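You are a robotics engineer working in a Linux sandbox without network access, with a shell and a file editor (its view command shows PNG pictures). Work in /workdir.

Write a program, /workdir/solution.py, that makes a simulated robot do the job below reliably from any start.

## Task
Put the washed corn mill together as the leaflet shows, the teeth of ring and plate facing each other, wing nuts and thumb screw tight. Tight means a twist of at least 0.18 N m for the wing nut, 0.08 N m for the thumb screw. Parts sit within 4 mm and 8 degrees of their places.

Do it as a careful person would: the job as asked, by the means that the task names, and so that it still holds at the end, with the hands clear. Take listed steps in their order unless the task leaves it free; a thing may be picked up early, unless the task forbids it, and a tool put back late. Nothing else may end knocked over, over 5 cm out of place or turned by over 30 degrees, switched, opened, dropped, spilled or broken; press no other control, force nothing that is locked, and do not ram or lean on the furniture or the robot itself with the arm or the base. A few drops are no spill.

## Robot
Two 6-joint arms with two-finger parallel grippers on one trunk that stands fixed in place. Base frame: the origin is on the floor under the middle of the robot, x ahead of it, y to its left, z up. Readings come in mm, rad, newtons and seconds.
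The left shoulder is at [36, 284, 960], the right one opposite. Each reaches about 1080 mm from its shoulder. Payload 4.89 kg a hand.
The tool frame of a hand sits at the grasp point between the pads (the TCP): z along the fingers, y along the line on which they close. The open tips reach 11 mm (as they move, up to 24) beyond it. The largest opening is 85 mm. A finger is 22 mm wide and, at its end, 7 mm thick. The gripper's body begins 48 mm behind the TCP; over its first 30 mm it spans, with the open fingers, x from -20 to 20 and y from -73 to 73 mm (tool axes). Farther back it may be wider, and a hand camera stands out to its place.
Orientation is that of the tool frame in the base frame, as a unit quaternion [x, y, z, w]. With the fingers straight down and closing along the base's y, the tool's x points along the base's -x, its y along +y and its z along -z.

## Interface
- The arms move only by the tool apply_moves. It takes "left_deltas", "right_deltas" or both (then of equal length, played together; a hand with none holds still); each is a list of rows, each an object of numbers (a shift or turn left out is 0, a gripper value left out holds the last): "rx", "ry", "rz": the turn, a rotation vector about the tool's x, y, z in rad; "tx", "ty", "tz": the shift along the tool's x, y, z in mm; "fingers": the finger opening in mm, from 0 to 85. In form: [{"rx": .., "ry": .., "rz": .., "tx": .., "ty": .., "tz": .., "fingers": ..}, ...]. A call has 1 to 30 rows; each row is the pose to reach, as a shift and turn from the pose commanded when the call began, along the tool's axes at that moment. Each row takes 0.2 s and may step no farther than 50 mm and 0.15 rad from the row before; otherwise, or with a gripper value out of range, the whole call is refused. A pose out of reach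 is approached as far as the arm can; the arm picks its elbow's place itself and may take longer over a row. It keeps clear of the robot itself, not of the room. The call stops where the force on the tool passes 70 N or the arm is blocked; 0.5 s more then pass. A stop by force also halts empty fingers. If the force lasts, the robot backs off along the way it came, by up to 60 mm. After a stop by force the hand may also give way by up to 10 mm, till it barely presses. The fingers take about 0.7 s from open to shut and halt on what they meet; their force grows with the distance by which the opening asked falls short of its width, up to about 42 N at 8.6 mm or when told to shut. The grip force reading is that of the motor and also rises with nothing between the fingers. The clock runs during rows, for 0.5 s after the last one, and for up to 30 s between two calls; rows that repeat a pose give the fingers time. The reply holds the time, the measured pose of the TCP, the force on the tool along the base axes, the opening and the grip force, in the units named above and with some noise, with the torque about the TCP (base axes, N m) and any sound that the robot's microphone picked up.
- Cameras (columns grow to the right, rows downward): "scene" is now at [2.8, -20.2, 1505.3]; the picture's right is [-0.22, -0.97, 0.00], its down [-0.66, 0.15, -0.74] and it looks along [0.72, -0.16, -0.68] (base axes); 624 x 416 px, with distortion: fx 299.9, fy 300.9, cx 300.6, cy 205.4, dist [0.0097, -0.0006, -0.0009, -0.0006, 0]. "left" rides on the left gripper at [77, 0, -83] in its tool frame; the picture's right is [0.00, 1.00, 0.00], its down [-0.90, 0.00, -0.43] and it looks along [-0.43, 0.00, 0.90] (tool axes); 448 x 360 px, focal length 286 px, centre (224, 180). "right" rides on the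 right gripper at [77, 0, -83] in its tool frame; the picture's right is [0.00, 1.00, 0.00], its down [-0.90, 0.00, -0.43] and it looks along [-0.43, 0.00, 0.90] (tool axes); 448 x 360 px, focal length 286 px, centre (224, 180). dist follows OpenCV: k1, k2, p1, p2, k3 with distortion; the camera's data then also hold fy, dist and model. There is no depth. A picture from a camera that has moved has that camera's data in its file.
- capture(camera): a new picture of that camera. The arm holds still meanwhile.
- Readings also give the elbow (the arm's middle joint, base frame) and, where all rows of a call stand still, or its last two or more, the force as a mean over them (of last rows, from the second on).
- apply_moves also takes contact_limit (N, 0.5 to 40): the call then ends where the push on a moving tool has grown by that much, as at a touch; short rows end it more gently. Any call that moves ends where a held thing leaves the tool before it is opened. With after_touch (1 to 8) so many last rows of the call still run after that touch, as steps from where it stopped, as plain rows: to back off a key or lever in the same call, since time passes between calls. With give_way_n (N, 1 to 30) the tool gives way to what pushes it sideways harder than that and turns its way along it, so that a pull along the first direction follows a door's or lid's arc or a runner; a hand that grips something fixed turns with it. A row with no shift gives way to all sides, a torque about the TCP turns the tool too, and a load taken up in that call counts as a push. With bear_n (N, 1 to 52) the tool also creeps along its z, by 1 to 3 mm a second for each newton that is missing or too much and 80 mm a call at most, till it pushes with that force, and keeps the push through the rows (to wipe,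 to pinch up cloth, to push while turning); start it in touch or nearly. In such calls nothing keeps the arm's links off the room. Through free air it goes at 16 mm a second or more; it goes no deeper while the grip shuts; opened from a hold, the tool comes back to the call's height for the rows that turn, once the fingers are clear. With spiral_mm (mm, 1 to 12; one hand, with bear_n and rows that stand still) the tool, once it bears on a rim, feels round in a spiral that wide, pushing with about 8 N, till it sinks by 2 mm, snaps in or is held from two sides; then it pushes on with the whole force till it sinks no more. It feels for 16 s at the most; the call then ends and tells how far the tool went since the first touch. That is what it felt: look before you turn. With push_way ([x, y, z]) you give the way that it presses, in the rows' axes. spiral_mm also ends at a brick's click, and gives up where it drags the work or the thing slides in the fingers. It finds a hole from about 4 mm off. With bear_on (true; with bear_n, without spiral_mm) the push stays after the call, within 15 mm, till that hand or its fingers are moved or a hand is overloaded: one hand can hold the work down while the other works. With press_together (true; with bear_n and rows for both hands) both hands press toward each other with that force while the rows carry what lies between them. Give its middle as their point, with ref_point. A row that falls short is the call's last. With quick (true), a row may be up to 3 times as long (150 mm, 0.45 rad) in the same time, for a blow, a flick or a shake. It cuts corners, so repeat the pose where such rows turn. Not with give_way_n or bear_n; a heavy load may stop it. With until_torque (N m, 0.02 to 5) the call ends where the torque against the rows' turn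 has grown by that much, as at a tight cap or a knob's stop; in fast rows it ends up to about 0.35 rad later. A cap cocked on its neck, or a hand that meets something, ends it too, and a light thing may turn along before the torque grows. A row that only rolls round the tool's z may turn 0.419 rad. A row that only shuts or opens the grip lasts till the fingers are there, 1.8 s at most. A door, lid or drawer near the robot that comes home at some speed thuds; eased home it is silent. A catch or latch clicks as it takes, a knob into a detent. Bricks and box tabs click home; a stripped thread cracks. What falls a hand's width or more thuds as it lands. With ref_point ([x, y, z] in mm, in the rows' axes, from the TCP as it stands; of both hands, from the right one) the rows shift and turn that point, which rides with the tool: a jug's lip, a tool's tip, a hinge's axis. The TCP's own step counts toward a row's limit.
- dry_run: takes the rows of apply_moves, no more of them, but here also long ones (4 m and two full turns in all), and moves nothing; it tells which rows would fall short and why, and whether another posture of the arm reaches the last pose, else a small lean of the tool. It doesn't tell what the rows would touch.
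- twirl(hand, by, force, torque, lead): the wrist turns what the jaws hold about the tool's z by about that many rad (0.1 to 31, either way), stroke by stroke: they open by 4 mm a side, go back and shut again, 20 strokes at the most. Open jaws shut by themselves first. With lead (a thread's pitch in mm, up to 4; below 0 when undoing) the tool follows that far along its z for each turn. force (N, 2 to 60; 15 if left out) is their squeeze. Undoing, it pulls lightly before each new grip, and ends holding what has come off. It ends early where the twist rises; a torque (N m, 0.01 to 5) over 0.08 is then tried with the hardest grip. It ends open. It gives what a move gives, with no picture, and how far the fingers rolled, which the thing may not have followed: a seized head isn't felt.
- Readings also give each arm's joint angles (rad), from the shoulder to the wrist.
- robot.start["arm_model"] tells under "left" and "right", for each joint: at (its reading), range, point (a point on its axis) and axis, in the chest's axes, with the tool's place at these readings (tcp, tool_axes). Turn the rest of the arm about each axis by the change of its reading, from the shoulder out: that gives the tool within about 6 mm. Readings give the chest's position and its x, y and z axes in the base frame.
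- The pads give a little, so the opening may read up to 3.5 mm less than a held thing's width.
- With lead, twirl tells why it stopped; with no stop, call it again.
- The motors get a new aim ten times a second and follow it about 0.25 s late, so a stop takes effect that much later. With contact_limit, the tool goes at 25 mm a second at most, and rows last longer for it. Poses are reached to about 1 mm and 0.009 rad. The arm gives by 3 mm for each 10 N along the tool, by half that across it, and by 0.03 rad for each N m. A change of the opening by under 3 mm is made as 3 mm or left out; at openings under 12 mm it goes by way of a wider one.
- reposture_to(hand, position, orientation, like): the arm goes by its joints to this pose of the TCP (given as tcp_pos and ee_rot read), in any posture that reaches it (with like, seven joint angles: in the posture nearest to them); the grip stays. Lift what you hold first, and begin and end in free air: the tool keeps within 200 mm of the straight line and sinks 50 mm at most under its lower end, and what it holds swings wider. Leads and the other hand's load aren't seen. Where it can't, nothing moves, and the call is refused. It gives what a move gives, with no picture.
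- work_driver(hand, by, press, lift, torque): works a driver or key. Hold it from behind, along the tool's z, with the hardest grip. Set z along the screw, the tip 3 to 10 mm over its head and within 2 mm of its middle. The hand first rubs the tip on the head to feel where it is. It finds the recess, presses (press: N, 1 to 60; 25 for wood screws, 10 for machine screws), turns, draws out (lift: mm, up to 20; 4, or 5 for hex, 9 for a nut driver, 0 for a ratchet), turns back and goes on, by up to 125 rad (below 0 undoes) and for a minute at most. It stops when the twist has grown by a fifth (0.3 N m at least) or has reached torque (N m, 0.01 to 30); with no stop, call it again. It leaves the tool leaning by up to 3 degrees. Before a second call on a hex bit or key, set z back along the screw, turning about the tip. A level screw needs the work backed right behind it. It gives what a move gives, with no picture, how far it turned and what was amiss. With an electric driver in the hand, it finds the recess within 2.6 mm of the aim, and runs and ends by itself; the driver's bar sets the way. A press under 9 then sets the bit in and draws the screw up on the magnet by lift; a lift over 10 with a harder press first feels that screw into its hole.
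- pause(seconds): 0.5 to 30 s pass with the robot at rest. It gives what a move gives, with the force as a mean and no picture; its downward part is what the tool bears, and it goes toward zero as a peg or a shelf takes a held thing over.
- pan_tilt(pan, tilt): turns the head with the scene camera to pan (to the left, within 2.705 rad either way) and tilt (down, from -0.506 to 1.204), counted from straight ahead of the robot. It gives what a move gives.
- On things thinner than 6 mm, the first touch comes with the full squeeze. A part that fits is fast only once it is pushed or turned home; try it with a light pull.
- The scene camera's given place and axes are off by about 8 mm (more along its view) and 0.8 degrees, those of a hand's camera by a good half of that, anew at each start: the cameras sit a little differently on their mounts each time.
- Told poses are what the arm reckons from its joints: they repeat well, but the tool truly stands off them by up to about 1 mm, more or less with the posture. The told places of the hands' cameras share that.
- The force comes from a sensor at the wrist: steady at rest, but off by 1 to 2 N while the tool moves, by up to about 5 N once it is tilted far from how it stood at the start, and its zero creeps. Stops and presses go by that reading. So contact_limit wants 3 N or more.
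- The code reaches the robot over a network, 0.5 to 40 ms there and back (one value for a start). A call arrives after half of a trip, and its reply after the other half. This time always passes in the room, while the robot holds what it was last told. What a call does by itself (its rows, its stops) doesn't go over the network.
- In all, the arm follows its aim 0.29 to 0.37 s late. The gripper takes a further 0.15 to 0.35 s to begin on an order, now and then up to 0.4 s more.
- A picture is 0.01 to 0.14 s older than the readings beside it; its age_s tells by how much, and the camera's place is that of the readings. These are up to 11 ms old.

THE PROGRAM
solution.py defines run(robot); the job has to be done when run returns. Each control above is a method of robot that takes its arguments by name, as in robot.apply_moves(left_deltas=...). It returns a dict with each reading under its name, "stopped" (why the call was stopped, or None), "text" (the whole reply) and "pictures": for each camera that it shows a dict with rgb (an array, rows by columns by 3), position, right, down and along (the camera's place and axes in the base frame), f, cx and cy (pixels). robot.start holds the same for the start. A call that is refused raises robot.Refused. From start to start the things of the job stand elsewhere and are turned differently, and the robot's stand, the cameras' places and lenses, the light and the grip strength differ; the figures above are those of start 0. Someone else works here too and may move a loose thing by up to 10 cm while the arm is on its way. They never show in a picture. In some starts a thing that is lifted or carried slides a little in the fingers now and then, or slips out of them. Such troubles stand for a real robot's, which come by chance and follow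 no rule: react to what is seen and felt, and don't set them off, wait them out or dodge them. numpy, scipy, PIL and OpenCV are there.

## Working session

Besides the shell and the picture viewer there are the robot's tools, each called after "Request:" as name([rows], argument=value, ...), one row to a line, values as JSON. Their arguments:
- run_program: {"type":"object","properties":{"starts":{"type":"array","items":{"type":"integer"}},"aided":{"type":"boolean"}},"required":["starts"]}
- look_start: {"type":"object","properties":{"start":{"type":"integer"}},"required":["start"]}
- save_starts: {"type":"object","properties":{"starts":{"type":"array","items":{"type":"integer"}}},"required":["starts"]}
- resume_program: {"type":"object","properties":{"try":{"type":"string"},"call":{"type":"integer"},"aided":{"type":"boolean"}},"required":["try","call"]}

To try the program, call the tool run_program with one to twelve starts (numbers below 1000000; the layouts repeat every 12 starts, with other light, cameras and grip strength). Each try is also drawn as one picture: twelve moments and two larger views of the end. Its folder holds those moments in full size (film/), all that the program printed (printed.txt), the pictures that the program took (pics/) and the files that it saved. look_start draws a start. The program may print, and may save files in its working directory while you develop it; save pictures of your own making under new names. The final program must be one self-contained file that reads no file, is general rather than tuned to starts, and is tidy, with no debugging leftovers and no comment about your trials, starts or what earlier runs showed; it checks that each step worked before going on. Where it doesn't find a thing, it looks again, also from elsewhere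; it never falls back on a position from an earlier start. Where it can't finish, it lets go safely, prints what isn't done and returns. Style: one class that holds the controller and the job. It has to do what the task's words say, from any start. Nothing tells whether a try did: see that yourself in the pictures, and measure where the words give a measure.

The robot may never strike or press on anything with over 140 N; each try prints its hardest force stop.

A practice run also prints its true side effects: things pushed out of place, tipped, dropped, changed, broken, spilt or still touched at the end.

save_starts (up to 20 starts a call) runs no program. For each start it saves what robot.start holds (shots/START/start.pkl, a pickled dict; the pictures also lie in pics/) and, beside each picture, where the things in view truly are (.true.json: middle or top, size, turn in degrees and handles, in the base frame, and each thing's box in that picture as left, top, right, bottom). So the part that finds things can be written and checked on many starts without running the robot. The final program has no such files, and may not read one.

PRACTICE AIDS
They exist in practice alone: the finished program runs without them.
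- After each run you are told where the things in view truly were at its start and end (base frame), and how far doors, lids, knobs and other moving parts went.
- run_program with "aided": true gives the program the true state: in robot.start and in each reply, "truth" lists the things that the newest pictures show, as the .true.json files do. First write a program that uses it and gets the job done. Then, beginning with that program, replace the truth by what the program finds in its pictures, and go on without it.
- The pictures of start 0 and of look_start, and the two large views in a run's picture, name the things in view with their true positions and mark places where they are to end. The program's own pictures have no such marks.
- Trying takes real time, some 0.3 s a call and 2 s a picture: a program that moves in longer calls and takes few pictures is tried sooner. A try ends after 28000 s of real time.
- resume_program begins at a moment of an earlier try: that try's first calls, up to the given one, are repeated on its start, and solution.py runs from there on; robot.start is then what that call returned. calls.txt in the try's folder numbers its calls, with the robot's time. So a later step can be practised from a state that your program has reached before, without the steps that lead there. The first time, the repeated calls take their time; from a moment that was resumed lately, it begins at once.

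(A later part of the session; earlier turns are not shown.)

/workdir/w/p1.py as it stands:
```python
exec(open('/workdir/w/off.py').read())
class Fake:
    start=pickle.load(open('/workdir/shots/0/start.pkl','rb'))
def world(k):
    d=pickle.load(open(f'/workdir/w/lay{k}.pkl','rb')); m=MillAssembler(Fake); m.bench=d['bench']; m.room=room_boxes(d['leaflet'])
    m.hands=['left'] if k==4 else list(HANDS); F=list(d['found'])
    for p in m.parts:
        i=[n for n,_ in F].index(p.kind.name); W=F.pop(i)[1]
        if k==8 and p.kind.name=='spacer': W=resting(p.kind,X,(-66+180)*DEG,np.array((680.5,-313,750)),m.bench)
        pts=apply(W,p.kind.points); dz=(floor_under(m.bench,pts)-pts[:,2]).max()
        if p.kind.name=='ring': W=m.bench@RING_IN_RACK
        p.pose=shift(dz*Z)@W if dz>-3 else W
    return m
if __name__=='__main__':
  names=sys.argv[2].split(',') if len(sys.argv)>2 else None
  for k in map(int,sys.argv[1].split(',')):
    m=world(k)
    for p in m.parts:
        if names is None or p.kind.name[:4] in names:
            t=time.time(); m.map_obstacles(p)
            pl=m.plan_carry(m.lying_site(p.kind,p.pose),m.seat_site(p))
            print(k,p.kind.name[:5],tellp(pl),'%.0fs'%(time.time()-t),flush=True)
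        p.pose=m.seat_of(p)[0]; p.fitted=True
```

```bash
cd /workdir && cat src/g_*.py src/h_*.py
```

```text
    # ------------------------------------------------------------------------------- planning

    def seat_of(self, part):
        """A part's seat and the direction out of it."""
        base = self.bench if part.on is None else part.on.pose
        return base @ part.seat, base[:3, :3] @ part.out

    def is_near_seat(self, part):
        if part.pose is None or part.on is not None and not part.on.fitted:
            return False
        seat, out = self.seat_of(part)
        off = (part.pose - seat)[:3, 3]
        return norm(off - (off @ out) * out) < 10 and -10 < off @ out < part.clear - 5

    def source_site(self, part):
        """The site where a part is now."""
        if not self.is_near_seat(part):
            return self.lying_site(part.kind, part.pose)
        seat, out = self.seat_of(part)
        return site_for(part.kind, alike(part.kind, part.pose), (part.clear - (part.pose - seat)[:3, 3] @ out) * out)

    def seat_site(self, part):
        seat, out = self.seat_of(part)
        site = site_for(part.kind, alike(part.kind, seat, part.thread is not None), part.clear * out,
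                        (52 if part.thread else 100) * DEG)
        site.costs[:, [grasp.grip.rough for grasp in part.kind.grasps]] = np.inf
        return site

    def lying_site(self, kind, where, any_yaw=False):
        out = 18 * Z - 2 * self.bench[:3, 0]
        if kind.name == "crank" and difference(kind, where, self.bench @ STANDS_HOLD["crank"]) < 30:
            out = -38 * self.bench[:3, 1]
        poses = alike(kind, self.as_gripped(kind, where))
        if any_yaw and not (kind.round and abs(where[2, 2]) > 0.99):
            middle = apply(where, kind.shape.middle)
            poses = [turn(yaw * Z, middle) @ there for there in poses[:24:12 if kind.round else 1]
                     for yaw in np.arange(18) * 20 * DEG]
        return site_for(kind, poses, out)

    def as_gripped(self, kind, where):
        """A nut or screw that lies askew is taken as if it lay level, a little off the table."""
        if not lies_low(kind, where):
            return where
        where = turn(swing(where[:3, 0], where[:3, 0] * (1, 1, 0)), apply(where, 6 * Z)) @ where
        return shift(1.5 * Z) @ set_on_floor(kind, where, self.bench)

    def posture_at(self, hand, side, tool):
        joints = joints_for(hand, tool, side)
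        clear = joints is not None and self.arm_is_clear(hand, *arm_chain(hand, joints), margin=2)
        return joints if clear else None

    def way_out(self, hand, side, tool, opening, least, load=None, left=None, onward=Z):
        """Tool poses that lead from a pose into free air, with a load or away from a part that is
        left there (both as points in the tool frame). The hand keeps the least distance."""
        boxes = hand_boxes(opening, opening)

        def posture(offset):
            there = shift(offset) @ tool
            joints = self.posture_at(hand, side, there)
            if joints is None or self.hand_clearance(there, boxes, least) < least:
                return None
            if load is not None and self.points_clearance(apply(there, load), 4) < 4:
                return None
            if left is not None and gap_to(boxes, left - offset @ tool[:3, :3]) < 1.5:
                return None
            return joints

        homeward = unit((apply(MIRROR[hand], ARM_BASE) - tool[:3, 3]) * (1, 1, 0))
        back, start = -tool[:3, 2], joints_for(hand, tool, side)
        level = unit(back * (1, 1, 0) + 0.01 * homeward)
        up = Z + 0.2 * homeward * (start is None or start[2] < 0.7)
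        for first in (0 * Z, 30 * back, 25 * onward, 80 * back, 60 * unit(homeward + Z),
                      60 * level + 8 * Z, 130 * level + 16 * Z):
            count = int(norm(first) / 8)
            if any(posture(first * (n + 1) / count) is None for n in range(count)):
                continue
            for rise in np.r_[0:40:8, 40:260:16]:
                joints = posture(first + rise * up)
                if joints is None:
                    break
                if self.may_travel(hand, joints, opening, load, TRAVEL_MARGIN + 5) and (
                        left is None
                        or gap_to(boxes, left - (first + rise * up) @ tool[:3, :3]) > TRAVEL_MARGIN + 5):
                    return [shift(first) @ tool, shift(first + rise * up) @ tool]
        return None

    def check_visit(self, site, index):
        """Checks a visit in stages of rising expense, and yields what each adds to its cost."""
        hand, grasp, side = HANDS[index[0]], site.kind.grasps[index[1]], (1, -1)[index[2]]
        tool, width = site.tools[index[1::2]], grasp.grip.width
        joints = joints_for(hand, tool, side)
        yield np.inf if joints is None else strain(joints)
        if index[1::2] not in site.clearances:
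            site.clearances[index[1::2]] = self.hand_clearance(
                tool, hand_boxes(width, width + ROOM_TO_OPEN), 6.0)
        clearance = site.clearances[index[1::2]]
        yield np.inf if clearance < 0.5 else 6 / (clearance + 1) - 6 / 7
        least, boxes = min(clearance, 3.0) - 0.3, hand_boxes(width, width)
        freed = shift(site.out) @ tool
        for there in [tool] + line(tool, freed, 10):
            if (self.posture_at(hand, side, there) is None
                    or self.hand_clearance(there, boxes, least) < least):
                yield np.inf
        points = apply(grasp.held, site.kind.coarse)
        loaded = self.way_out(hand, side, freed, width, least, load=points, onward=unit(site.out))
        empty = loaded and self.way_out(hand, side, tool, width + ROOM_TO_OPEN, least, left=points)
        if not empty:
            yield np.inf
        site.visits[index] = SimpleNamespace(hand=hand, side=side, grasp=grasp, tool=tool, pose=site.poses[index[3]],
                                             loaded=[freed] + loaded, empty=empty, clearance=clearance)
        yield 0.0

    def plan_carry(self, source, target, limit=np.inf):
        """The cheapest pair of visits, with one hand and one grasp, to two sites."""
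        kind = source.kind
        own = np.array([[grasp.cost if hand in self.hands else np.inf for grasp in kind.grasps]
                        for hand in HANDS])
        total = own + source.costs.min(axis=(2, 3)) + target.costs.min(axis=(2, 3))
        while total.min() < limit:
            choice = np.unravel_index(total.argmin(), total.shape)
            if not is_sound(kind, kind.grasps[choice[1]]):
                total[choice] = np.inf
                continue
            best = [(site, choice + np.unravel_index(site.costs[choice].argmin(), site.costs.shape[2:]))
                    for site in (target, source)]
            waiting = [(site, index) for site, index in best if index not in site.visits]
            if not waiting:
                put, take = (site.visits[index] for site, index in best)
                return SimpleNamespace(take=take, put=put, cost=total[choice])
            site, index = min(waiting, key=lambda item: item[0].checks.get(item[1], (0,))[0])
            stage, check = site.checks.get(index) or (0, self.check_visit(site, index))
            site.checks[index] = stage + 1, check
            site.costs[index] += next(check)
            total[choice] = own[choice] + source.costs[choice].min() + target.costs[choice].min()
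        return None

    def free_spots(self, kind, count=3):
        """Places on the bare table that the hands reach well and that lie far from everything."""
        spots = apply(self.bench, grid_of(np.arange(-150, 11, 10), np.arange(-440, 311, 10), [0]).reshape(-1, 3))
        kept_free = [self.cloud.data] + [self.sweep_of(part) for part in self.parts
                                         if part.kind.name == "crank"]
        points = np.vstack(kept_free)
        near, near_tall = (cKDTree(points[points[:, 2] > self.bench[2, 3] + height, :2]).query(spots[:, :2])[0]
                           for height in (0, 25))
        far = np.max([norm(spots - apply(MIRROR[hand], ARM_BASE)) for hand in self.hands], axis=0)
        worth = np.where(near > kind.shape.radius + 8,
                         np.minimum(near, 70) + np.minimum(near_tall, 130) - 0.25 * far, -np.inf)
        chosen = []
        while len(chosen) < count and np.isfinite(worth.max()):
            chosen.append(spots[worth.argmax()])
            worth[norm(spots - chosen[-1]) < 130] = -np.inf
        return chosen

    def sweep_of(self, part):
        """Points that a part passes on its way into its seat."""
        seat, out = self.seat_of(part)
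        return np.vstack([apply(seat, part.kind.coarse) + gap * out for gap in np.linspace(0, part.clear, 4)])

    def plan_stopover(self, part, source, target):
        """A carry to a free spot of the table, from where the part can go on to the target."""
        kind, spots = part.kind, self.free_spots(part.kind)
        ups = [twin[:3, :3].T @ part.pose[2, :3] for twin in kind.twins]

        def tipping(up):
            return min(abs(np.arccos(up[2]) - np.arccos(np.clip(now[2], -1, 1))) if kind.round
                       else angle_between(up, now) for now in ups)

        for spot, up in itertools.product(spots, kind.rests[:kind.handy]):
            t=time.process_time()  #DBG
            anyhow = self.lying_site(kind, resting(kind, up, 0, spot, self.bench), any_yaw=True)
            onward = target and self.plan_carry(anyhow, target)
            plan = onward and self.plan_carry(source, self.lying_site(kind, onward.take.pose))
            if target is None or onward and not plan and tipping(up) > 0.5:
                plan = self.plan_carry(source, anyhow)
            print("  stopover", apply(inverse(self.bench), spot).round(), up, "onward", tellp(onward), "first", tellp(plan), round(time.process_time()-t))  #DBG
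            if plan:
                return plan
        for up, spot in itertools.product(sorted(kind.rests, key=lambda up: tipping(up) < 0.5), spots):
            plan = self.plan_carry(source, self.lying_site(kind, resting(kind, up, 0, spot, self.bench), True))
            if plan:
                return plan
        return None

    # ------------------------------------------------------------------------------- handling

    def check_hold(self):
        """Notices a part that has slipped out of the fingers."""
        hold = self.hold
        if hold is None:
            return
        if self.state["stopped"]:
            self.state = self.robot.pause(seconds=0.5)
        if self.opening(hold.hand) < 0.5 * hold.opening:
            part, self.hold = hold.part, None
            part.pose, part.last_seen = self.tool(hold.hand) @ hold.held, self.tool(hold.hand)[:3, 3]
            if not self.is_near_seat(part):
                part.pose = None
            raise Setback(f"the {part.kind.name} slipped out of the fingers")

    def carry(self, hand, waypoints, step=20.0, **options):
        arrived = self.follow(hand, waypoints, step, **options)
        self.check_hold()
        if not arrived:
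            raise Setback("the hand was held up")

    def go_to(self, hand, side, tool):
        self.take_turn(hand)
        arrived = self.travel(hand, joints_for(hand, tool, side))
        self.check_hold()
        if not arrived:
            raise Setback("the arm did not get through")

    def reach_in(self, hand, tool):
        """Takes an empty hand from free air to a pose among the things."""
        way = self.way_out(hand, 1, tool, self.opening(hand), 1.0)
        if way is None:
            raise Setback("the hand finds no way in")
        self.go_to(hand, 1, way[-1])
        self.carry(hand, [way[0], tool])

    def get_clear(self, hand):
        """Takes a hand that is among the things out into free air."""
        for _ in range(6):
            tool, opening, load = self.tool(hand), self.opening(hand), self.load(hand)
            if self.may_travel(hand, self.joints(hand), opening, load):
                return
            least = self.hand_clearance(tool, hand_boxes(opening, opening), 3.0) - 0.5
            way = self.way_out(hand, self.side(hand), tool, opening, least)
            self.follow(hand, way or [shift(10 * Z) @ tool @ shift(-15 * Z)], step=8, contact_limit=15)

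    def take(self, part, visit):
        """Picks a part up, after a last look from just above it."""
        hand, kind, width = visit.hand, part.kind, visit.grasp.grip.width
        self.map_obstacles()
        self.set_fingers(hand, width + ROOM_TO_OPEN)
        self.go_to(hand, visit.side, visit.empty[-1])
        way = polyline([visit.tool] + visit.empty, 15)
        near = [tool for tool in way if apart(tool, visit.tool) < 40]
        self.carry(hand, way[len(near) - 1:][::-1])
        view = self.picture(hand)
        blockers = self.neighbours(part, visit.tool[:3, 3])
        doubt = (1.2, 1.2, 0.3, 0.003, 0.003, 0.5 / kind.shape.radius)
        seen = fit_pose(kind.shape, part.pose, [view], doubt, (4, 3, 2, 1.2, 0.8), blockers)
        shown = support(kind.shape, seen, [view], blockers)
        correction = seen @ inverse(part.pose)
        self.sort_out([view], part)  #DBG
        print("  pre-grasp", round(shown, 2), round(likeness(kind, seen, [view], blockers), 2), (seen - part.pose)[:3, 3], turn_of(correction) / DEG, err(self, kind, seen))  #DBG
        show(view, [(kind.shape, seen)], blockers)  #DBG
        if shown < SHOWN_ENOUGH or difference(kind, seen, part.pose) > 6:
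            raise Setback(f"the {kind.name} is no longer where it was")
        tool = correction @ visit.tool
        if lies_low(kind, seen):
            tips = apply(tool, corners_of(*hand_boxes(width, width)))
            tool = shift(-min((tips[:, 2] - floor_under(self.bench, tips)).min() - 0.6, 3) * Z) @ tool
        if not self.follow(hand, [correction @ there for there in near[-2::-1]] + [tool], 5, contact_limit=8):
            if apart(self.tool(hand), tool) > 2.5:
                raise Setback(f"the fingers did not get round the {kind.name}")
            self.follow(hand, [self.aim[hand] @ shift(-Z)])
        print("  at grasp", six_of(inverse(tool) @ self.tool(hand)), self.force(hand))  #DBG
        self.set_fingers(hand, 0)
        print("  closed", width, self.opening(hand), self.state[hand + "_gripper_force"], self.force(hand))  #DBG
        least = 8 if visit.grasp.grip.rough else max(width - 4.5, 1.5)
        if not least < self.opening(hand) < width + 3.5:
            self.set_fingers(hand, width + ROOM_TO_OPEN)
            raise Setback(f"the fingers did not close well on the {kind.name}")
        self.hold = SimpleNamespace(part=part, hand=hand, held=inverse(self.tool(hand)) @ seen,
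                                    grasp=visit.grasp, opening=self.opening(hand))
        self.map_obstacles(part)
        if not self.follow(hand, [correction @ visit.loaded[0]], step=5, contact_limit=20):
            self.check_hold()
            self.let_go(visit)
            raise Setback(f"the {kind.name} does not come free")
        self.carry(hand, visit.loaded[1:], step=12)
        print("  lifted", self.opening(hand), self.force(hand), self.torque(hand))  #DBG

    def look_in_hand(self):
        """Measures how the held part sits between the fingers. Gives the picture.

        One picture tells little about distance and tilt, so these are left as they are unless the
        part has plainly slid."""
        hold, shape = self.hold, self.hold.part.kind.shape
        view = self.picture(hold.hand)
        where = view.tool @ hold.held
        blockers = self.neighbours(hold.part, view.tool[:3, 3])
        sight = frame(view.tool[:3, 3] + 15 * view.tool[:3, 2] - view.pose[:3, 3], view.tool[:3, 1], view.tool[:3, 3])
        kept = fit_pose(shape, where, [view], (1.5, 1.0, 0.08, 0.02, 0.004, 0.02), (6, 4, 3, 2, 1.2, 0.8),
                        blockers, sight)
        found = [(support(shape, kept, [view], blockers), kept)]
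        for slid in SLIDES:
            where = fit_pose(shape, view.tool @ slid @ hold.held, [view], (2, 1.0, 2, 0.03, 0.05, 0.03),
                             (6, 4, 3, 2, 1.2, 0.8), blockers, sight)
            found.append((support(shape, where, [view], blockers) - 0.08, where))
        shown, where = max(found, key=lambda item: item[0])
        held = inverse(view.tool) @ where
        print("  in hand", round(found[0][0], 2), round(max(f[0] for f in found[1:]) + 0.08, 2), (held - hold.held)[:3, 3], turn_of(held @ inverse(hold.held)) / DEG, err(self, hold.part.kind, where))  #DBG
        show(view, [(shape, where)], blockers)  #DBG
        if shown > SHOWN_ENOUGH:
            hold.held = held
        return view

    def drift(self, view, blockers):
        """The shift, across the line of sight, between where the mill is reckoned to be and where
        a near picture shows it."""
        fixed = [(MILL, self.bench)] + [(part.kind.shape, part.pose) for part in self.parts if part.fitted]

        def place(x, where):
            return shift(x) @ inverse(view.pose) @ where

        sightings = [(view, shape, partial(place, where=where),
                      blockers + [item for item in fixed if item[1] is not where]) for shape, where in fixed]
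        return shift(view.pose[:3, :3] @ fit_edges(sightings, (0.6, 0.6, 0.03), (3, 2, 1.2, 0.8)))

    def line_up(self):
        """Looks at the held part before its seat. Gives the tool pose that puts it there."""
        view, hold = self.look_in_hand(), self.hold
        where = view.tool @ hold.held
        drift = self.drift(view, [(hold.part.kind.shape, where)])
        tool = nearest_alike(hold.part, drift @ self.seat_of(hold.part)[0], where) @ inverse(hold.held)
        clearance = self.hand_clearance(tool, hand_boxes(hold.opening, hold.opening + ROOM_TO_OPEN), 0)
        print("  drift", drift[:3, 3], "clearance", round(clearance, 1))  #DBG
        if clearance < -2.5 or self.posture_at(hold.hand, self.side(hold.hand), tool) is None:
            raise Setback(f"the {hold.part.kind.name} has slid too far in the fingers")
        return tool

    def push_home(self, tool):
        """Pushes the held part into its seat, feeling round for the way where it is held up."""
        hand, part = self.hold.hand, self.hold.part
        seat, out = self.seat_of(part)
        lead = seat[:3, 3] + ((apply(seat, part.kind.shape.corners) - seat[:3, 3]) @ out).min() * out
        home = part.guided - part.thread.started / 2 if part.thread else 1.8
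        across = frame(out, tool[:3, 1] + 0.1 * tool[:3, 0])[:3, :2]
        gap = part.guided + 1
        for number, offset in enumerate(PECKS):
            goal = shift(across @ offset) @ tool
            self.follow(hand, [shift((gap + 3) * out) @ goal], contact_limit=12)
            skew = (self.tool(hand) - goal)[:3, :3] @ apply(inverse(tool), lead)
            goal = shift((skew @ out) * out - skew) @ goal
            self.follow(hand, [shift(depth * out) @ goal for depth in (gap + 2, home - 5)],
                        step=1.0 if part.thread else 2.5, contact_limit=4 if part.thread else min(6 + 3 * number, 12))
            gap = (self.tool(hand) - goal)[:3, 3] @ out
            print("  pushed", offset, "gap", round(gap, 1), "skew", round(norm(skew), 1), (self.tool(hand) - goal)[:3, 3] - gap * out, self.force(hand))  #DBG
            self.check_hold()
            if gap < home:
                return
            self.follow(hand, [shift(3 * out) @ self.aim[hand]])
            if number % 8 == 0:
                tool = self.line_up()
        raise Setback(f"the {part.kind.name} does not go in")

    def put(self, visit):
        """Carries the held part to its seat, pushes it home and lets go of it."""
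        hand, part = visit.hand, self.hold.part
        out = self.seat_of(part)[1]
        self.go_to(hand, visit.side, visit.loaded[-1])
        self.look_in_hand()
        self.carry(hand, visit.loaded[-2::-1])
        try:
            tool = self.line_up()
            if part.clear > part.guided + 15:
                self.carry(hand, [shift(gap * out) @ tool for gap in (part.clear, part.guided + 8)],
                           step=5, contact_limit=8)
                tool = self.line_up()
            self.push_home(tool)
        except Setback:
            if self.hold is not None:
                back = (visit.loaded[0] - self.aim[hand])[:3, 3] @ out
                self.follow(hand, [shift(back * out) @ self.aim[hand]], step=5, contact_limit=25)
            raise
        self.let_go(visit)

    def let_go(self, visit):
        hold, self.hold = self.hold, None
        hold.part.pose = self.tool(hold.hand) @ hold.held
        self.set_fingers(hold.hand, hold.opening + ROOM_TO_OPEN)
        self.map_obstacles()
        offset = self.aim[hold.hand] @ inverse(visit.tool)
        self.carry(hold.hand, [offset @ visit.empty[0], visit.empty[1]], step=12)

    def lay_down(self, visit):
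        """Carries the held part to a place on the table and sets it down."""
        hand, kind = visit.hand, self.hold.part.kind
        self.go_to(hand, visit.side, visit.loaded[-1])
        self.carry(hand, visit.loaded[-2::-1])
        self.look_in_hand()
        tool = set_on_floor(kind, visit.tool @ self.hold.held, self.bench) @ inverse(self.hold.held)
        if self.follow(hand, [shift(4 * Z) @ tool], step=5, contact_limit=5):
            self.follow(hand, [shift(-3 * Z) @ tool], step=1, contact_limit=4)
        print("  laid", (self.tool(hand) - tool)[:3, 3], self.force(hand))  #DBG
        self.let_go(visit)
```

```bash
cd /workdir && cat src/i_*.py src/j_*.py; cat w/build.py w/t4.py w/dev.py
```

```text
    # -------------------------------------------------------------------------------- threads

    def plan_turning(self, part):
        """A hand and a tool pose, as upright as can be, in which the fingers straddle the seated
        nut or screw and the wrist has a whole stroke before it."""
        thread, options = part.thread, []
        centre = self.seat_of(part)[0][:3, 3] + thread.high * Z
        for lean, hand, swerve in itertools.product(np.arange(0, 25, 2), self.hands, (0, 0.4, -0.4, 1, -1)):
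            homeward = apply(MIRROR[hand], ARM_BASE) - centre
            back = direction(np.arctan2(homeward[1], homeward[0]) + swerve, lean * DEG)
            tool = frame(-back, Y, centre + (tip_reach(thread.fork) + thread.low - thread.high) * back)
            joints = joints_for(hand, tool)
            if joints is not None:
                unwound = joints[5] * (1 if hand == "left" else -1) - STROKE / 2
                options.append((lean + 6 * strain(joints), hand, tool @ turn(unwound * Z)))
        boxes = hand_boxes(thread.fork, thread.fork)
        for _, hand, start in sorted(options, key=lambda option: option[0]):
            tools = [shift(height * Z) @ start @ turn(roll * Z) @ shift(-lift * Z)
                     for roll in np.linspace(0, STROKE, 12) for height, lift in ((0, 0), (8, OVER_THE_WINGS))]
            if all(self.posture_at(hand, 1, tool) is not None and self.hand_clearance(tool, boxes, 2) >= 2
                   for tool in tools):
                print("  turning", hand, round(np.arccos(-start[2, 2]) / DEG), joints_for(hand, start))  #DBG
                return hand, start
        raise Setback(f"no hand can turn the {part.kind.name}")

    def twist(self, hand, centre):
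        """The torque with which a part on an upright thread resists being tightened."""
        return (self.torque(hand) + np.cross(self.tool(hand)[:3, 3] - centre, self.force(hand)) / 1000)[2]

    def roll(self, hand, angle, step=0.39, **options):
        """Rolls the tool round its fingers. Gives the angle by which it fell short."""
        goal, count = self.aim[hand] @ turn(angle * Z), int(abs(angle) / step) + 1
        self.send(hand, [goal @ turn(-left * Z) for left in np.linspace(angle, 0, count + 1)[1:]], **options)
        return wrap(turn_of(inverse(self.aim[hand]) @ goal)[2] - angle / 2) + angle / 2

    def turn_firmly(self, part, hand):
        """Grips the wings and turns them bit by bit until they resist well beyond what counts as
        tight. Gives the angle turned."""
        thread, centre, angle = part.thread, part.pose[:3, 3], 0.0
        self.follow(hand, [self.aim[hand] @ shift((thread.low - thread.high) * Z)])
        at_rest = self.twist(hand, centre)
        self.set_fingers(hand, 0)
        while angle < PLAY and self.twist(hand, centre) - at_rest < 1.9 * thread.twist:
            angle += 0.04
            self.send(hand, [self.aim[hand] @ turn(0.04 * Z)] * 3)
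            print("   firm", round(angle, 2), round(self.twist(hand, centre) - at_rest, 3), self.torque(hand), self.force(hand), self.opening(hand))  #DBG
        reached = self.twist(hand, centre)
        self.set_fingers(hand, thread.fork)
        part.tight = reached - self.twist(hand, centre) > 1.5 * thread.twist
        print("   released", reached - self.twist(hand, centre))  #DBG
        return angle

    def tighten(self, part):
        """Runs a nut or screw down between loose fingers, half a turn to the stroke, and turns it
        tight."""
        thread, seat = part.thread, self.seat_of(part)[0]
        self.map_obstacles(part)
        hand, start = self.plan_turning(part)
        start = shift((part.pose - seat)[:3, 3] * (0.5, 0.5, 0)) @ start
        wings = start[:3, :3].T @ part.pose[:3, 0]
        angle, height = np.arctan2(wings[1], wings[0]) % np.pi, part.pose[2, 3] - seat[2, 3]
        over = shift(-OVER_THE_WINGS * Z)
        self.map_obstacles()
        self.set_fingers(hand, thread.fork)
        self.reach_in(hand, shift(height * Z) @ start @ turn(angle * Z) @ over)
        for _ in range(26):
            tool = shift(height * Z) @ start @ turn(angle * Z)
            self.carry(hand, [tool], step=5, contact_limit=8)
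            short = self.roll(hand, STROKE - angle, 0.36 if height > 2 else 0.15, until_torque=0.7 * thread.twist)
            print("   stroke", round(height, 1), round(angle / DEG), round(short / DEG), self.force(hand), self.torque(hand), self.opening(hand))  #DBG
            turned = np.pi - angle - short
            if self.state["stopped"]:
                turned = max(turned, 0.0)
                self.roll(hand, angle + turned - (STROKE - short))
                turned += self.turn_firmly(part, hand)
                short = STROKE - angle - turned
            angle = (angle + turned + 0.05) % np.pi - 0.05
            height = 0.0 if part.tight else max(height - thread.pitch * turned / (2 * np.pi), 0.0)
            part.pose = frame(Z, (start @ turn(angle * Z))[:3, 1], (*part.pose[:2, 3], seat[2, 3] + height))
            self.follow(hand, [self.aim[hand] @ over])
            if part.tight:
                break
            self.roll(hand, angle - (STROKE - short))
        self.get_clear(hand)
        if not part.tight:
            raise Setback(f"the {part.kind.name} does not get tight")

    # -------------------------------------------------------------------------------- the job

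    def bring(self, part, aside=False):
        """Takes a part to its seat, or else to a place on the table from where it can go there."""
        self.map_obstacles(part)
        source, target = self.source_site(part), None if aside else self.seat_site(part)
        direct = target and self.plan_carry(source, target)
        print("  plan", tellp(direct))  #DBG
        plan = direct or self.plan_stopover(part, source, target)
        if plan is None:
            raise Setback(f"there is no way to take hold of the {part.kind.name}")
        self.take(part, plan.take)
        if direct:
            self.put(plan.put)
        else:
            self.lay_down(plan.put)

    def in_the_way(self, part):
        """The loose parts that lie close to a part's way into its seat."""
        way = cKDTree(self.sweep_of(part))
        return [loose for loose in self.parts
                if loose is not part and not loose.fitted and loose.pose is not None
                and way.query(apply(loose.pose, loose.kind.coarse))[0].min() < 45]

    def recover(self):
        """Gets the hands into free air, and lays down what they hold."""
        for hand in self.hands:
            self.get_clear(hand)
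        self.check_hold()
        if self.hold is None:
            return
        kind = SimpleNamespace(**{**vars(self.hold.part.kind), "grasps": [self.hold.grasp]})
        for spot, up in itertools.product(self.free_spots(kind), kind.rests):
            site = self.lying_site(kind, resting(kind, up, 0, spot, self.bench), any_yaw=True)
            plan = self.plan_carry(site, site)
            if plan is not None:
                self.lay_down(plan.put)
                return
        raise Setback(f"there is nowhere to lay the {kind.name} down")

    def fit(self, part):
        """Looks at a part and does the next thing that it needs, until it is seen to be done."""
        for _ in range(10):
            try:
                self.recover()
                if self.is_near_seat(part):
                    self.inspect(part)
                if part.fitted and part.tight:
                    return
                if part.fitted:
                    checkpoint(self)  #DBG
                    self.tighten(part)
                    continue
                for loose in self.in_the_way(part):
                    self.examine(loose)
                    self.bring(loose, aside=True)
                if not self.is_near_seat(part):
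                    self.examine(part)
                self.bring(part)
            except Setback as setback:
                print(f"Setback: {setback}.")
        raise Setback(f"the {part.kind.name} could not be fitted")
import sys,glob
# build.py driver [run call]
s=''.join(open(f).read() for f in sorted(glob.glob('/workdir/src/*.py')))+open('/workdir/w/dev.py').read()
if len(sys.argv)>2:
    d=glob.glob(f'/workdir/runs/{sys.argv[2]}*')[0]; s+='CK=%r\nCKN=%s\n'%(open(f'{d}/ck{sys.argv[3]}.pkl','rb').read(),sys.argv[3])
open('/workdir/solution.py','w').write(s+open(f'/workdir/w/{sys.argv[1]}.py').read())

def run(robot):
    m=begin(robot); fails=0
    try:
        if CK is None: m.get_bearings(); checkpoint(m)
        for i,p in enumerate(m.parts):
            if i in SKIP or p.fitted and p.tight: continue
            print('#####',p.kind.name)
            try: m.fit(p)
            except Setback as e:
                print('FAILED',e); fails+=1
                if i in(0,4,8,10) or fails>1: break
            checkpoint(m)
    except Exception: print(traceback.format_exc())
    dump(m,m.robot)
SKIP=()


# ================= development harness (not part of the final program)
import pickle, time, traceback
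np.set_printoptions(precision=2,suppress=True,linewidth=160)
W_BENCH=shift((880,-30.5,740.3))
def true_world(robot):
    t=[t for t in robot.start['truth'] if t['name']=='crank'][0]
    R=turn(Z*(t['yaw']+90)*DEG); return shift(np.array(t['centre'])-apply(R,[925,-359,830]))@R
class Tap:
    def __init__(s,r): s.r=r; s.start=r.start; s.Refused=r.Refused; s.n=0; s.log=[]; s.state=r.start; s.tag=''; s.truth=r.start.get('truth')
    def __getattr__(s,name):
        def call(**kw):
            out=getattr(s.r,name)(**kw); s.n+=1
            if out.get('truth'): s.truth=out['truth']
            if name=='capture':
                s.log.append(dict(n=s.n,cam=kw['camera'],tag=s.tag,truth=out.get('truth'),data={k:v for k,v in out['pictures'][kw['camera']].items() if k!='rgb'},state={k:v for k,v in s.state.items() if k not in('pictures','text','truth')}))
            elif 'clock' in out: s.state=out
            if out.get('stopped') or any(w in out['text'] for w in('out of reach','leant','sound','heard')):
                print(f'[{s.n}]',name,'|'.join(l for l in out['text'].split('\n') if not l.startswith(('left_','right_','chest','head','clock','left joints','right joints','stops so','hardest'))))
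            return out
        return call
def dump(m,tap):
    pickle.dump(tap.log,open('log.pkl','wb')); pickle.dump(dict(told=m.told_mount,mount=m.mount,bench=m.bench,hands=m.hands),open('cal.pkl','wb'))
NAME={'auger':'feed auger','ring':'grinding ring','plate':'grinding plate','collar':'brass collar','spacer':'nylon spacer','lid':'wooden hopper lid','cup':'small enamel cup'}
def err(m,kind,W):
    if W is None: return ''
    c=apply(W,kind.shape.middle); s='at %s up %s'%(apply(inverse(m.bench),c).round(1),W[2,:3].round(2))
    tr=[np.array(t['centre']) for t in m.robot.truth or [] if t['name']==NAME.get(kind.name,kind.name)]
    return s+(' err %s'%min((c-t for t in tr),key=norm).round(1) if tr else '')
def tell(v):
    z=v.tool[:3,2]; return 'lean%d az%d s%d c%.1f'%(np.arccos(-z[2])/DEG,np.arctan2(-z[1],-z[0])/DEG,v.side,v.clearance)
def tellp(pl):
    if pl is None: return 'NONE'
    g=pl.take.grasp; a=apply(g.held,g.grip.at)
    return '%s %.1f w%d ox%.0f d%.1f | %s | %s'%(pl.take.hand[0],pl.cost,g.grip.width,a[0],tip_reach(g.grip.width)-a[2],tell(pl.take),tell(pl.put))
SHOWN=[0]
def show(v,items,blockers=()):
    im=cv2.resize((255*(v.image[...,::-1]/255.)**0.7).astype(np.uint8),None,fx=2,fy=2,interpolation=cv2.INTER_CUBIC)
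    for i,(sh,T) in enumerate(items):
        bl=[x for j,x in enumerate(items) if j!=i] if blockers is True else blockers
        for p in (outline(v,sh,inverse(v.pose)@T,bl,most=300).pixels+0.5)*2-0.5: cv2.circle(im,tuple((p*16).astype(int)),10,(0,255,0) if i==0 else (255,0,255),-1,cv2.LINE_AA,4)
    c=np.clip((project(v,apply(items[0][1],items[0][0].middle))*2).astype(int),(200,200),(696,520))
    SHOWN[0]+=1; cv2.imwrite('v%03d_%d_%d.jpg'%(SHOWN[0],*c),im)
def checkpoint(m,**extra):
    n=m.robot.n; print('== checkpoint',n,'clock',m.state['clock'],'cpu %.0f'%time.process_time(),'pic',SHOWN[0])
    pickle.dump(dict(told=m.told_mount,mount=m.mount,bench=m.bench,hands=m.hands,room=m.room,aim=m.aim,hold=m.hold and dict(vars(m.hold),part=[p is m.hold.part for p in m.parts].index(True)),extra=extra,
        parts=[{k:v for k,v in vars(p).items() if k in('pose','fitted','tight','last_seen')} for p in m.parts]),open(f'ck{n}.pkl','wb'))
def restore(m,f):
    d=pickle.loads(f); m.told_mount,m.mount,m.bench,m.hands,m.room,m.aim=[d[k] for k in('told','mount','bench','hands','room','aim')]
    if d.get('hold'): m.hold=SimpleNamespace(**dict(d['hold'],part=m.parts[d['hold']['part']]))
    for p,q in zip(m.parts,d['parts']): vars(p).update(q)
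    m.map_obstacles(); return d['extra']
CK=None
def begin(robot):
    global print
    import builtins,re
    log=open('log.txt','w')
    def print(*a,**k): log.write(re.sub(r' +',' ',' '.join(map(str,a))).replace('[ ','[').replace(' ]',']')+'\n'); log.flush()
    tap=Tap(robot)
    if CK is not None:
        d=dict(f=1,cx=1,cy=1,rgb=np.zeros((4,4,3)),right=X,down=Y,along=Z,position=X)
        tap.start=dict(robot.start,pictures=dict(left=d,right=d))
        if 'left_tcp_pos' not in tap.start: tap.start=dict(tap.pause(seconds=0.5),pictures=dict(left=d,right=d))
        tap.n+=CKN
    m=MillAssembler(tap); m.extra=restore(m,CK) if CK is not None else None
    return m

def absent(m,part,views):
    k=[p is part for p in m.parts].index(True)
    if k+1<len(m.parts) and not m.parts[k+1].fitted:
        p=m.parts[k+1]; sh=p.kind.shape; seat,out=m.seat_of(p); bl=m.neighbours(p,seat[:3,3])
        print('  absent',p.kind.name,np.array([support(sh,fit_pose(sh,shift(a*out)@seat,views,[2]*3+[1.5/sh.radius]*3,(3,2,1.2,.8),bl),views,bl) for a in(0,4,-4)]))
```

```bash
cd /workdir && cat w/p4.py w/p2.py w/p5.py w/ed.py; head -c 2500 w/off.py
```

```text
exec(open('/workdir/w/p1.py').read().split("if __name__")[0])
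import builtins
names=sys.argv[2].split(',') if len(sys.argv)>2 and sys.argv[2]!='all' else None
V=len(sys.argv)>3
def print(*a,**k):
    if V: builtins.print(*a,**k)
for k in map(int,sys.argv[1].split(',')):
    m=world(k)
    for i,p in enumerate(m.parts):
        if names is None or p.kind.name[:4] in names:
            t=time.time(); o=[]
            for q in m.in_the_way(p):
                m.map_obstacles(q); pl=m.plan_stopover(q,m.source_site(q),None); o.append('aside %s %s'%(q.kind.name,pl and '%.1f'%pl.cost))
                if pl: q.pose=pl.put.pose
            for hop in range(4):
                m.map_obstacles(p); s,g=m.source_site(p),m.seat_site(p); pl=m.plan_carry(s,g)
                if pl: o.append(tellp(pl)); break
                pl=m.plan_stopover(p,s,g); o.append('VIA '+tellp(pl))
                if not pl: break
                p.pose=pl.put.pose; o[-1]+=' up%s'%p.pose[2,:3].round(1)
            if len(o)>1 or pl is None or pl.cost>8 or V: builtins.print(k,i,p.kind.name[:5],' >> '.join(o),'%.0fs'%(time.time()-t),flush=True)
        p.pose=m.seat_of(p)[0]; p.fitted=True
__name__='x'; exec(open('/workdir/w/p1.py').read())
def diag(m,site):
    from collections import defaultdict
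    R=defaultdict(lambda:[0,0,0,0,-9])
    for g,grasp in enumerate(site.kind.grasps):
        if not is_sound(site.kind,grasp): continue
        key=(round(grasp.grip.width),int(round(np.arccos(np.clip(-grasp.tool[2,2],-1,1))/DEG)))
        for h,s,p in zip(*np.nonzero(np.isfinite(site.costs[:,g]))):
            if HANDS[h] not in m.hands or R[key][3]>0: continue
            c=m.check_visit(site,(h,g,s,p)); R[key][0]+=1
            for st in range(3):
                x=next(c)
                if st==1: R[key][4]=max(R[key][4],site.clearances[(g,p)])
                if not np.isfinite(x): break
                R[key][st+1]+=1
    print('  '.join('%d/%d:%s'%(*k,'ok' if v[3] else 'path' if v[2] else 'c%.1f'%v[4] if v[1] else 'ik') for k,v in sorted(R.items())))
for a in sys.argv[1:]:
    k,i=map(int,a.split(':')); m=world(k)
    for p in m.parts[:i]: p.pose=m.seat_of(p)[0]
    p=m.parts[i]; m.map_obstacles(p); print(a,p.kind.name); diag(m,m.lying_site(p.kind,p.pose)); diag(m,m.seat_site(p))
exec(open('/workdir/w/p1.py').read().split("if __name__")[0])
def topmap(m,p,R=150,s=1.4):
    c=apply(p.pose,p.kind.shape.middle); N=int(2*R*s); im=np.full((N,N,3),255,np.uint8)
    def px(P): return np.c_[R-(P[:,1]-c[1]),R-(P[:,0]-c[0])]*s
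    P=m.cloud.data; fr,lo,hi=m.room
    for f,a,b in list(zip(fr,lo,hi))[2:6]: P=np.vstack([P,apply(inverse(f),a+(b-a)*np.random.rand(8000,3))])
    P=P[np.argsort(P[:,2])]; col=cv2.applyColorMap(np.clip((P[:,2]-740)*1.3,0,255).astype(np.uint8)[None],cv2.COLORMAP_JET)[0]
    for q,k in zip(px(P).astype(int),col): cv2.circle(im,tuple(q),1,k.tolist(),-1)
    for q in px(apply(p.pose,p.kind.points)).astype(int): cv2.circle(im,tuple(q),1,(255,0,255),-1)
    for g in p.kind.grips[:1]: cv2.circle(im,tuple(px(apply(p.pose,[g.at])).astype(int)[0]),3,(0,0,0),-1)
    return im
if __name__=='__main__':
  ims=[]
  for a in sys.argv[1].split(','):
    k,i=map(int,a.split(':')); m=world(k)
    for p in m.parts[:i]: p.pose=m.seat_of(p)[0]; p.fitted=True
    p=m.parts[i]; m.map_obstacles(p); im=topmap(m,p); cv2.putText(im,a,(3,14),0,.5,(0,0,0)); ims.append(im)
    print(a,apply(inverse(m.bench)@p.pose,p.kind.shape.middle),p.pose[2,:3],p.pose[:3,3])
  mont(ims,'/workdir/w/a.png',3)
def sub(f,a,b,count=1):
    f=f if '/' in f else __import__('glob').glob(f'/workdir/src/{f}*')[0]
    s=open(f).read(); assert a in s,('not found',a[:60]); assert count!=1 or s.count(a)==1,('ambiguous',a[:60])
    open(f,'w').write(s.replace(a,b))
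def cut(f,a,b,new=''):
    """replace from the start of a up to the start of b"""
    f=f if '/' in f else __import__('glob').glob(f'/workdir/src/{f}*')[0]
    s=open(f).read(); i=s.index(a); j=s.index(b,i+1) if b else len(s)
    open(f,'w').write(s[:i]+new+s[j:]); return s[i:j]
import sys, glob, json, pickle, os, time
sys.path.insert(0,'/workdir/w')
src=''.join(open(f).read() for f in sorted(glob.glob('/workdir/src/*.py')))+open('/workdir/w/dev.py').read()
open(f'/tmp/_all{os.getpid()%4}.py','w').write(src)
exec(compile(src,f'/tmp/_all{os.getpid()%4}.py','exec'))
from mont import mont
from view import grid
def load_run(d):
    d=glob.glob(f'/workdir/runs/{d}*')[0]
    log=pickle.load(open(d+'/log.pkl','rb'))
    F=[f for f in sorted(glob.glob(d+'/pics/*.png'),key=lambda f:int(os.path.basename(f).split('_')[0])) if '/000_' not in f]
    F=F[len(F)-len(log):]
    V=[]; cal=pickle.load(open(d+'/cal.pkl','rb')) if os.path.exists(d+'/cal.pkl') else {}
    TM=cal.get('told',{h:CAMERA_MOUNT for h in HANDS}); MM=cal.get('mount',TM)
    for e,f in zip(log,F):
        bgr=cv2.imread(f); v=make_view(dict(e['data'],rgb=bgr[...,::-1])); v.bgr=bgr; v.tag=e['tag']; v.e=e; v.file=f; v.n=e['n']
        if e['cam']!='scene':
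            v.hand=e['cam']; v.opening=e['state'][v.hand+'_gripper_width']; v.tool=v.pose@inverse(TM[v.hand])
            v.mount=MM[v.hand]; v.bench=cal.get('bench'); v.pose=v.tool@v.mount
        V.append(v)
    return V

def draw(v,items,s=3,crop=None,size=None,blockers=(),gamma=1):
    """items: (shape, pose in base)"""
    ms=[outline(v,sh,inverse(v.pose)@T,blockers,most=900) for sh,T in items]
    px=np.vstack([m.pixels for m in ms])
    H,W=v.bgr.shape[:2]
    if crop is None:
        if len(ms[0].pixels)==0: return np.zeros((10,10,3),np.uint8)
        lo=np.maximum(ms[0].pixels.min(0)-12,0).astype(int); hi=np.minimum(ms[0].pixels.max(0)+12,(W,H)).astype(int)
    else: lo=np.array(crop[:2]);hi=np.array(crop[2:])
    if size: s=min(size[0]/(hi[0]-lo[0]),size[1]/(hi[1]-lo[1]))
    im=cv2.resize((255*(v.bgr[lo[1]:hi[1],lo[0]:hi[0]]/255.)**gamma).astype(np.uint8),None,fx=s,fy=s,interpolation=cv2.INTER_CUBIC)
    for p in (px-lo+0.5)*s-0.5: cv2.circle(im,tuple((p*16).astype(int)),12,(0,255,0),-1,cv2.LINE_AA,4)
    return im
def set_mount(V,M):
    for v in V:
        if v.hand in M: v.mount=M[v.hand]; v.pose=v.tool@v.mount
def tune(build,P,pairs,steps=(1,0.5,0.25),keys=None,spread=0.8):
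    """pairs: list of (view, pose in camera, blockers)"""
    def sc(P):
        sh=build(P); a=b=0
        for v,T,bl in pairs:
            m=outline(v,sh,T,bl,most=5000); a+=edge_support(v,m,spread)@m.lengths; b+=m.lengths.sum()
        return a/b
    best=sc(P)
    for st in steps:
        for k in keys or P:
            for sg in(1,-1):
 
```

```bash
cd /workdir && export OMP_NUM_THREADS=1 && cat w/p1.py | head -30 && python w/p5.py 3:0,8:4,6:5,5:7,7:4,0:7 && time python w/p2.py 8:4 6:5 5:7 | cut -c1-1500
```

```text
exec(open('/workdir/w/off.py').read())
class Fake:
    start=pickle.load(open('/workdir/shots/0/start.pkl','rb'))
def world(k):
    d=pickle.load(open(f'/workdir/w/lay{k}.pkl','rb')); m=MillAssembler(Fake); m.bench=d['bench']; m.room=room_boxes(d['leaflet'])
    m.hands=['left'] if k==4 else list(HANDS); F=list(d['found'])
    for p in m.parts:
        i=[n for n,_ in F].index(p.kind.name); W=F.pop(i)[1]
        if k==8 and p.kind.name=='spacer': W=resting(p.kind,X,(-66+180)*DEG,np.array((680.5,-313,750)),m.bench)
        pts=apply(W,p.kind.points); dz=(floor_under(m.bench,pts)-pts[:,2]).max()
        if p.kind.name=='ring': W=m.bench@RING_IN_RACK
        p.pose=shift(dz*Z)@W if dz>-3 else W
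    return m
if __name__=='__main__':
  names=sys.argv[2].split(',') if len(sys.argv)>2 else None
  for k in map(int,sys.argv[1].split(',')):
    m=world(k)
    for p in m.parts:
        if names is None or p.kind.name[:4] in names:
            t=time.time(); m.map_obstacles(p)
            pl=m.plan_carry(m.lying_site(p.kind,p.pose),m.seat_site(p))
            print(k,p.kind.name[:5],tellp(pl),'%.0fs'%(time.time()-t),flush=True)
        p.pose=m.seat_of(p)[0]; p.fitted=True
3:0 [-179.34   74.44   22.87] [ 0.99  0.   -0.15] [700.52 -55.1  763.39]
8:4 [148.19  74.08  18.33] [ 0.   -0.02  1.  ] [1032.99   57.08  740.23]
6:5 [ 100.54 -324.2     7.55] [-0.02  1.    0.01] [ 971.93 -349.24  747.68]
5:7 [ 102.55 -304.48   13.74] [1.   0.01 0.02] [ 981.61 -335.35  753.85]
7:4 [ 52.56 197.55  18.38] [ 0. -0.  1.] [921.22 159.68 740.45]
0:7 [135.8  -77.62  14.36] [0.98 0.04 0.17] [1016.42 -108.98  754.07]
8:4 yoke
21/0:ik  21/5:ik  21/10:ik  21/15:ik  21/20:ik  21/25:ik  21/30:ik  21/35:ik  21/40:ik  21/45:ik  21/50:ik  21/55:ik  21/60:ik  21/65:ik  21/70:ik  21/75:ik  22/0:ik  22/5:ik  22/10:ik  22/15:ik  22/20:c-0.3  22/25:path  22/30:c0.2  22/35:c-0.2  22/40:c-0.6  22/45:c-0.9
21/0:ok  21/5:ok  21/10:ok  21/15:ok  21/20:ok  21/25:ok  21/30:ok  21/35:ok  21/40:ok  21/45:ok  21/50:ok  21/55:ok  21/60:ok  21/65:ok  21/70:ok  21/75:ok  21/80:ik  21/85:ik  21/90:ik  21/95:ik  21/100:ik  22/0:ok  22/5:ok  22/10:ok  22/15:ok  22/20:ok  22/25:ok  22/30:ok  22/35:ok  22/40:ok  22/45:ok  22/50:ok  22/55:ok  22/60:c-0.0  22/65:c-0.0  22/70:c-0.1  22/75:c-0.3  22/80:c-0.5  22/85:c-0.6  22/90:c-0.0  22/95:c-0.6  22/100:c-0.6
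6:5 wing nut
21/90:c-0.0  30/59:ik  30/60:ik  30/62:ik  30/64:ik  30/66:ik  30/68:ik  30/71:ik  30/73:ik  30/76:ik  30/79:ik  30/81:ik  30/84:ik  30/87:ik  30/90:c-1.6  30/93:c-0.0  30/96:c-0.1  30/99:c-0.0  30/101:c-0.1  30/104:c-0.0  30/107:c-0.2  30/109:c-0.3  30/112:c-0.2  30/114:c-0.3  30/116:c-0.2  30/118:c-0.1  30/120:c-0.3  30/121:c-0.6  32/54:ik  32/57:ik  32/61:ik  32/64:ik  32/67:ik  32/71:ik  32/75:ik  32/79:ik  32/82:ik  32/86:ik  32/90:ik  32/94:c-1.1  32/98:c-1.1  32/101:c-0.7  32/105:c-0.1  32/109:c-0.6  32/113:c-0.5  32/116:c-1.1  32/119:c-0.1  32/123:c-0.7  32/126:c-1.1  34/20:ik  34/25:ik  34/30:ik  34/35:ik  34/40:ik  34/45:ik  34/50:ik  34/55:ik  34/60:ik  34/65:ik  34/70:ik  34/75:ik  34/80:ik  34/85:ik  34/90:c-9.0  34/95:c-0.1  34/100:c-0.1  34/105:c-0.3  34/110:c-0.7  34/115:c-0.0  34/120:c-0.1  34/125:c-0.2  34/130:c-0.3  34/135:c-0.2  34/140:c-0.1  34/145:c-6.7  34/150:c-6.6  34/155:c-1.5  34/160:c-0.3  35/32:ik  35/36:ik  35/40:ik  35/44:ik  35/48:ik  35/53:ik  35/57:ik  35/62:ik  35/67:ik  35/71:ik  35/76:ik  35/81:ik  35/85:ik  35/90:c-1.1  35/95:c-0.2  35/99:c-0.0  35/104:c-0.0  35/109:c-0.1  35/113:c-0.1  35/118:c-0.1  35/123:c-0.0  35/127:c-0.0  35/132:c-0.2  35/136:c-0.0  35/140:c-0.1  35/144:c-0.2  35/148:c-0.1
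34/0:ik  34/5:ik  34/10:path  34/15:ok  34/20:ok  34/25:ok  34/30:ok  34/35:ok  34/40:ok  34/45:ok  34/50:ok
5:7 spacer
12/90:c-0.0  24/60:ik  24/61:c-0.8  24/62:c-0.5  24/63:c-0.0  24/64:c-0.0  24/66:c-0.0  24/67:c-0.0  24/69:c-0.0  24/71:c-0.5  24/73:c-0.2  24/76:c-0.0  24/78:c-0.6  24/80:c-0.0  24/83:c0.4  24/85:c-0.1  24/88:c-0.1  24/90:c-0.1  24/92:c-0.1  24/95:c-0.1  24/97:c0.4  24/100:c-0.0  24/102:c-0.6  24/104:c-0.0  24/107:c-0.2  24/109:c-0.5  24/111:c-0.0  24/113:c-0.0  24/114:c-0.0  24/116:c-0.0  24/117:c-0.0  24/118:c-0.5  24/119:c-0.8  24/120:ik  27/20:c-0.1  27/25:c-0.1  27/30:c-0.2  27/35:c-0.0  27/40:c-0.1  27/45:c-0.5  27/50:c-0.0  27/55:c-0.1  27/60:c-0.2  27/65:c-0.0  27/70:c-0.4  27/75:c-0.1  27/80:c0.5  27/85:path  27/90:c-0.0  27/95:path  27/100:c0.5  27/105:c-0.1  27/110:c-0.4  27/115:c-0.0  27/120:c-0.2  27/125:c-0.1  27/130:c-0.0  27/135:c-0.5  27/140:c-0.1  27/145:c-0.0  27/150:c-0.2  27/155:c-0.1  27/160:c-0.1  29/41:ik  29/42:c-0.0  29/44:c-0.1  29/46:c-0.1  29/48:c-0.1  29/51:c-0.3  29/54:c-0.3  29/57:c-0.0  29/61:c-0.2  29/64:c-0.3  29/67:c-0.0  29/71:c0.3  29/75:path  29/79:c0.2  29/82:c-0.1  29/86:c-0.0  29/90:c-0.0  29/94:c-0.0  29/98:c-0.1  29/101:c0.2  29/105:path  29/109:c0.3  29/113:c-0.0  29/116:c-0.3  29/119:c-0.2  29/123:c-0.0  29/126:c-0.3  29/129:c-0.3  29/132:c-0.1  29/134:c-0.1  29/136:c-0.1  29/138:c-0.0  29/139:ik  30/25:ik  30/28:c-0.6  30/32:c-0.3  30/36:c-0.5  30/40:c-0.0  30/44:c-0.1  30/48:c-0.1  30/53:c-0.0  30/57:c-0.1  30/62:c-0.0  30/67:c-0.1  30/71:c-0.0  30/76:c-0.0  30/81:c-0.0  30/85:path  30/90:c-0.0  30/95:path  30/99:c-0.0  30/104:
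12/90:c-5.8  27/0:ik  27/5:c-0.5  27/10:path  27/15:ok  27/20:ok  27/25:ok  27/30:ok  27/35:ok  27/40:ok  27/45:ok  27/50:ok  27/55:ok  27/60:ok  27/65:ok  27/70:ok  27/75:ok  27/80:ok  27/85:ok  27/90:ok  27/95:ok  27/100:ok  27/105:ok  27/110:ok  27/115:ok  27/120:ok  27/125:ok  27/130:ok  27/135:ok  27/140:ok  27/145:ok  27/150:ok  27/155:ok  27/160:ok  27/165:ok  27/170:path  27/175:c-0.5  27/180:ik
real	1m26.337s
user	1m24.344s
sys	0m0.193s
```

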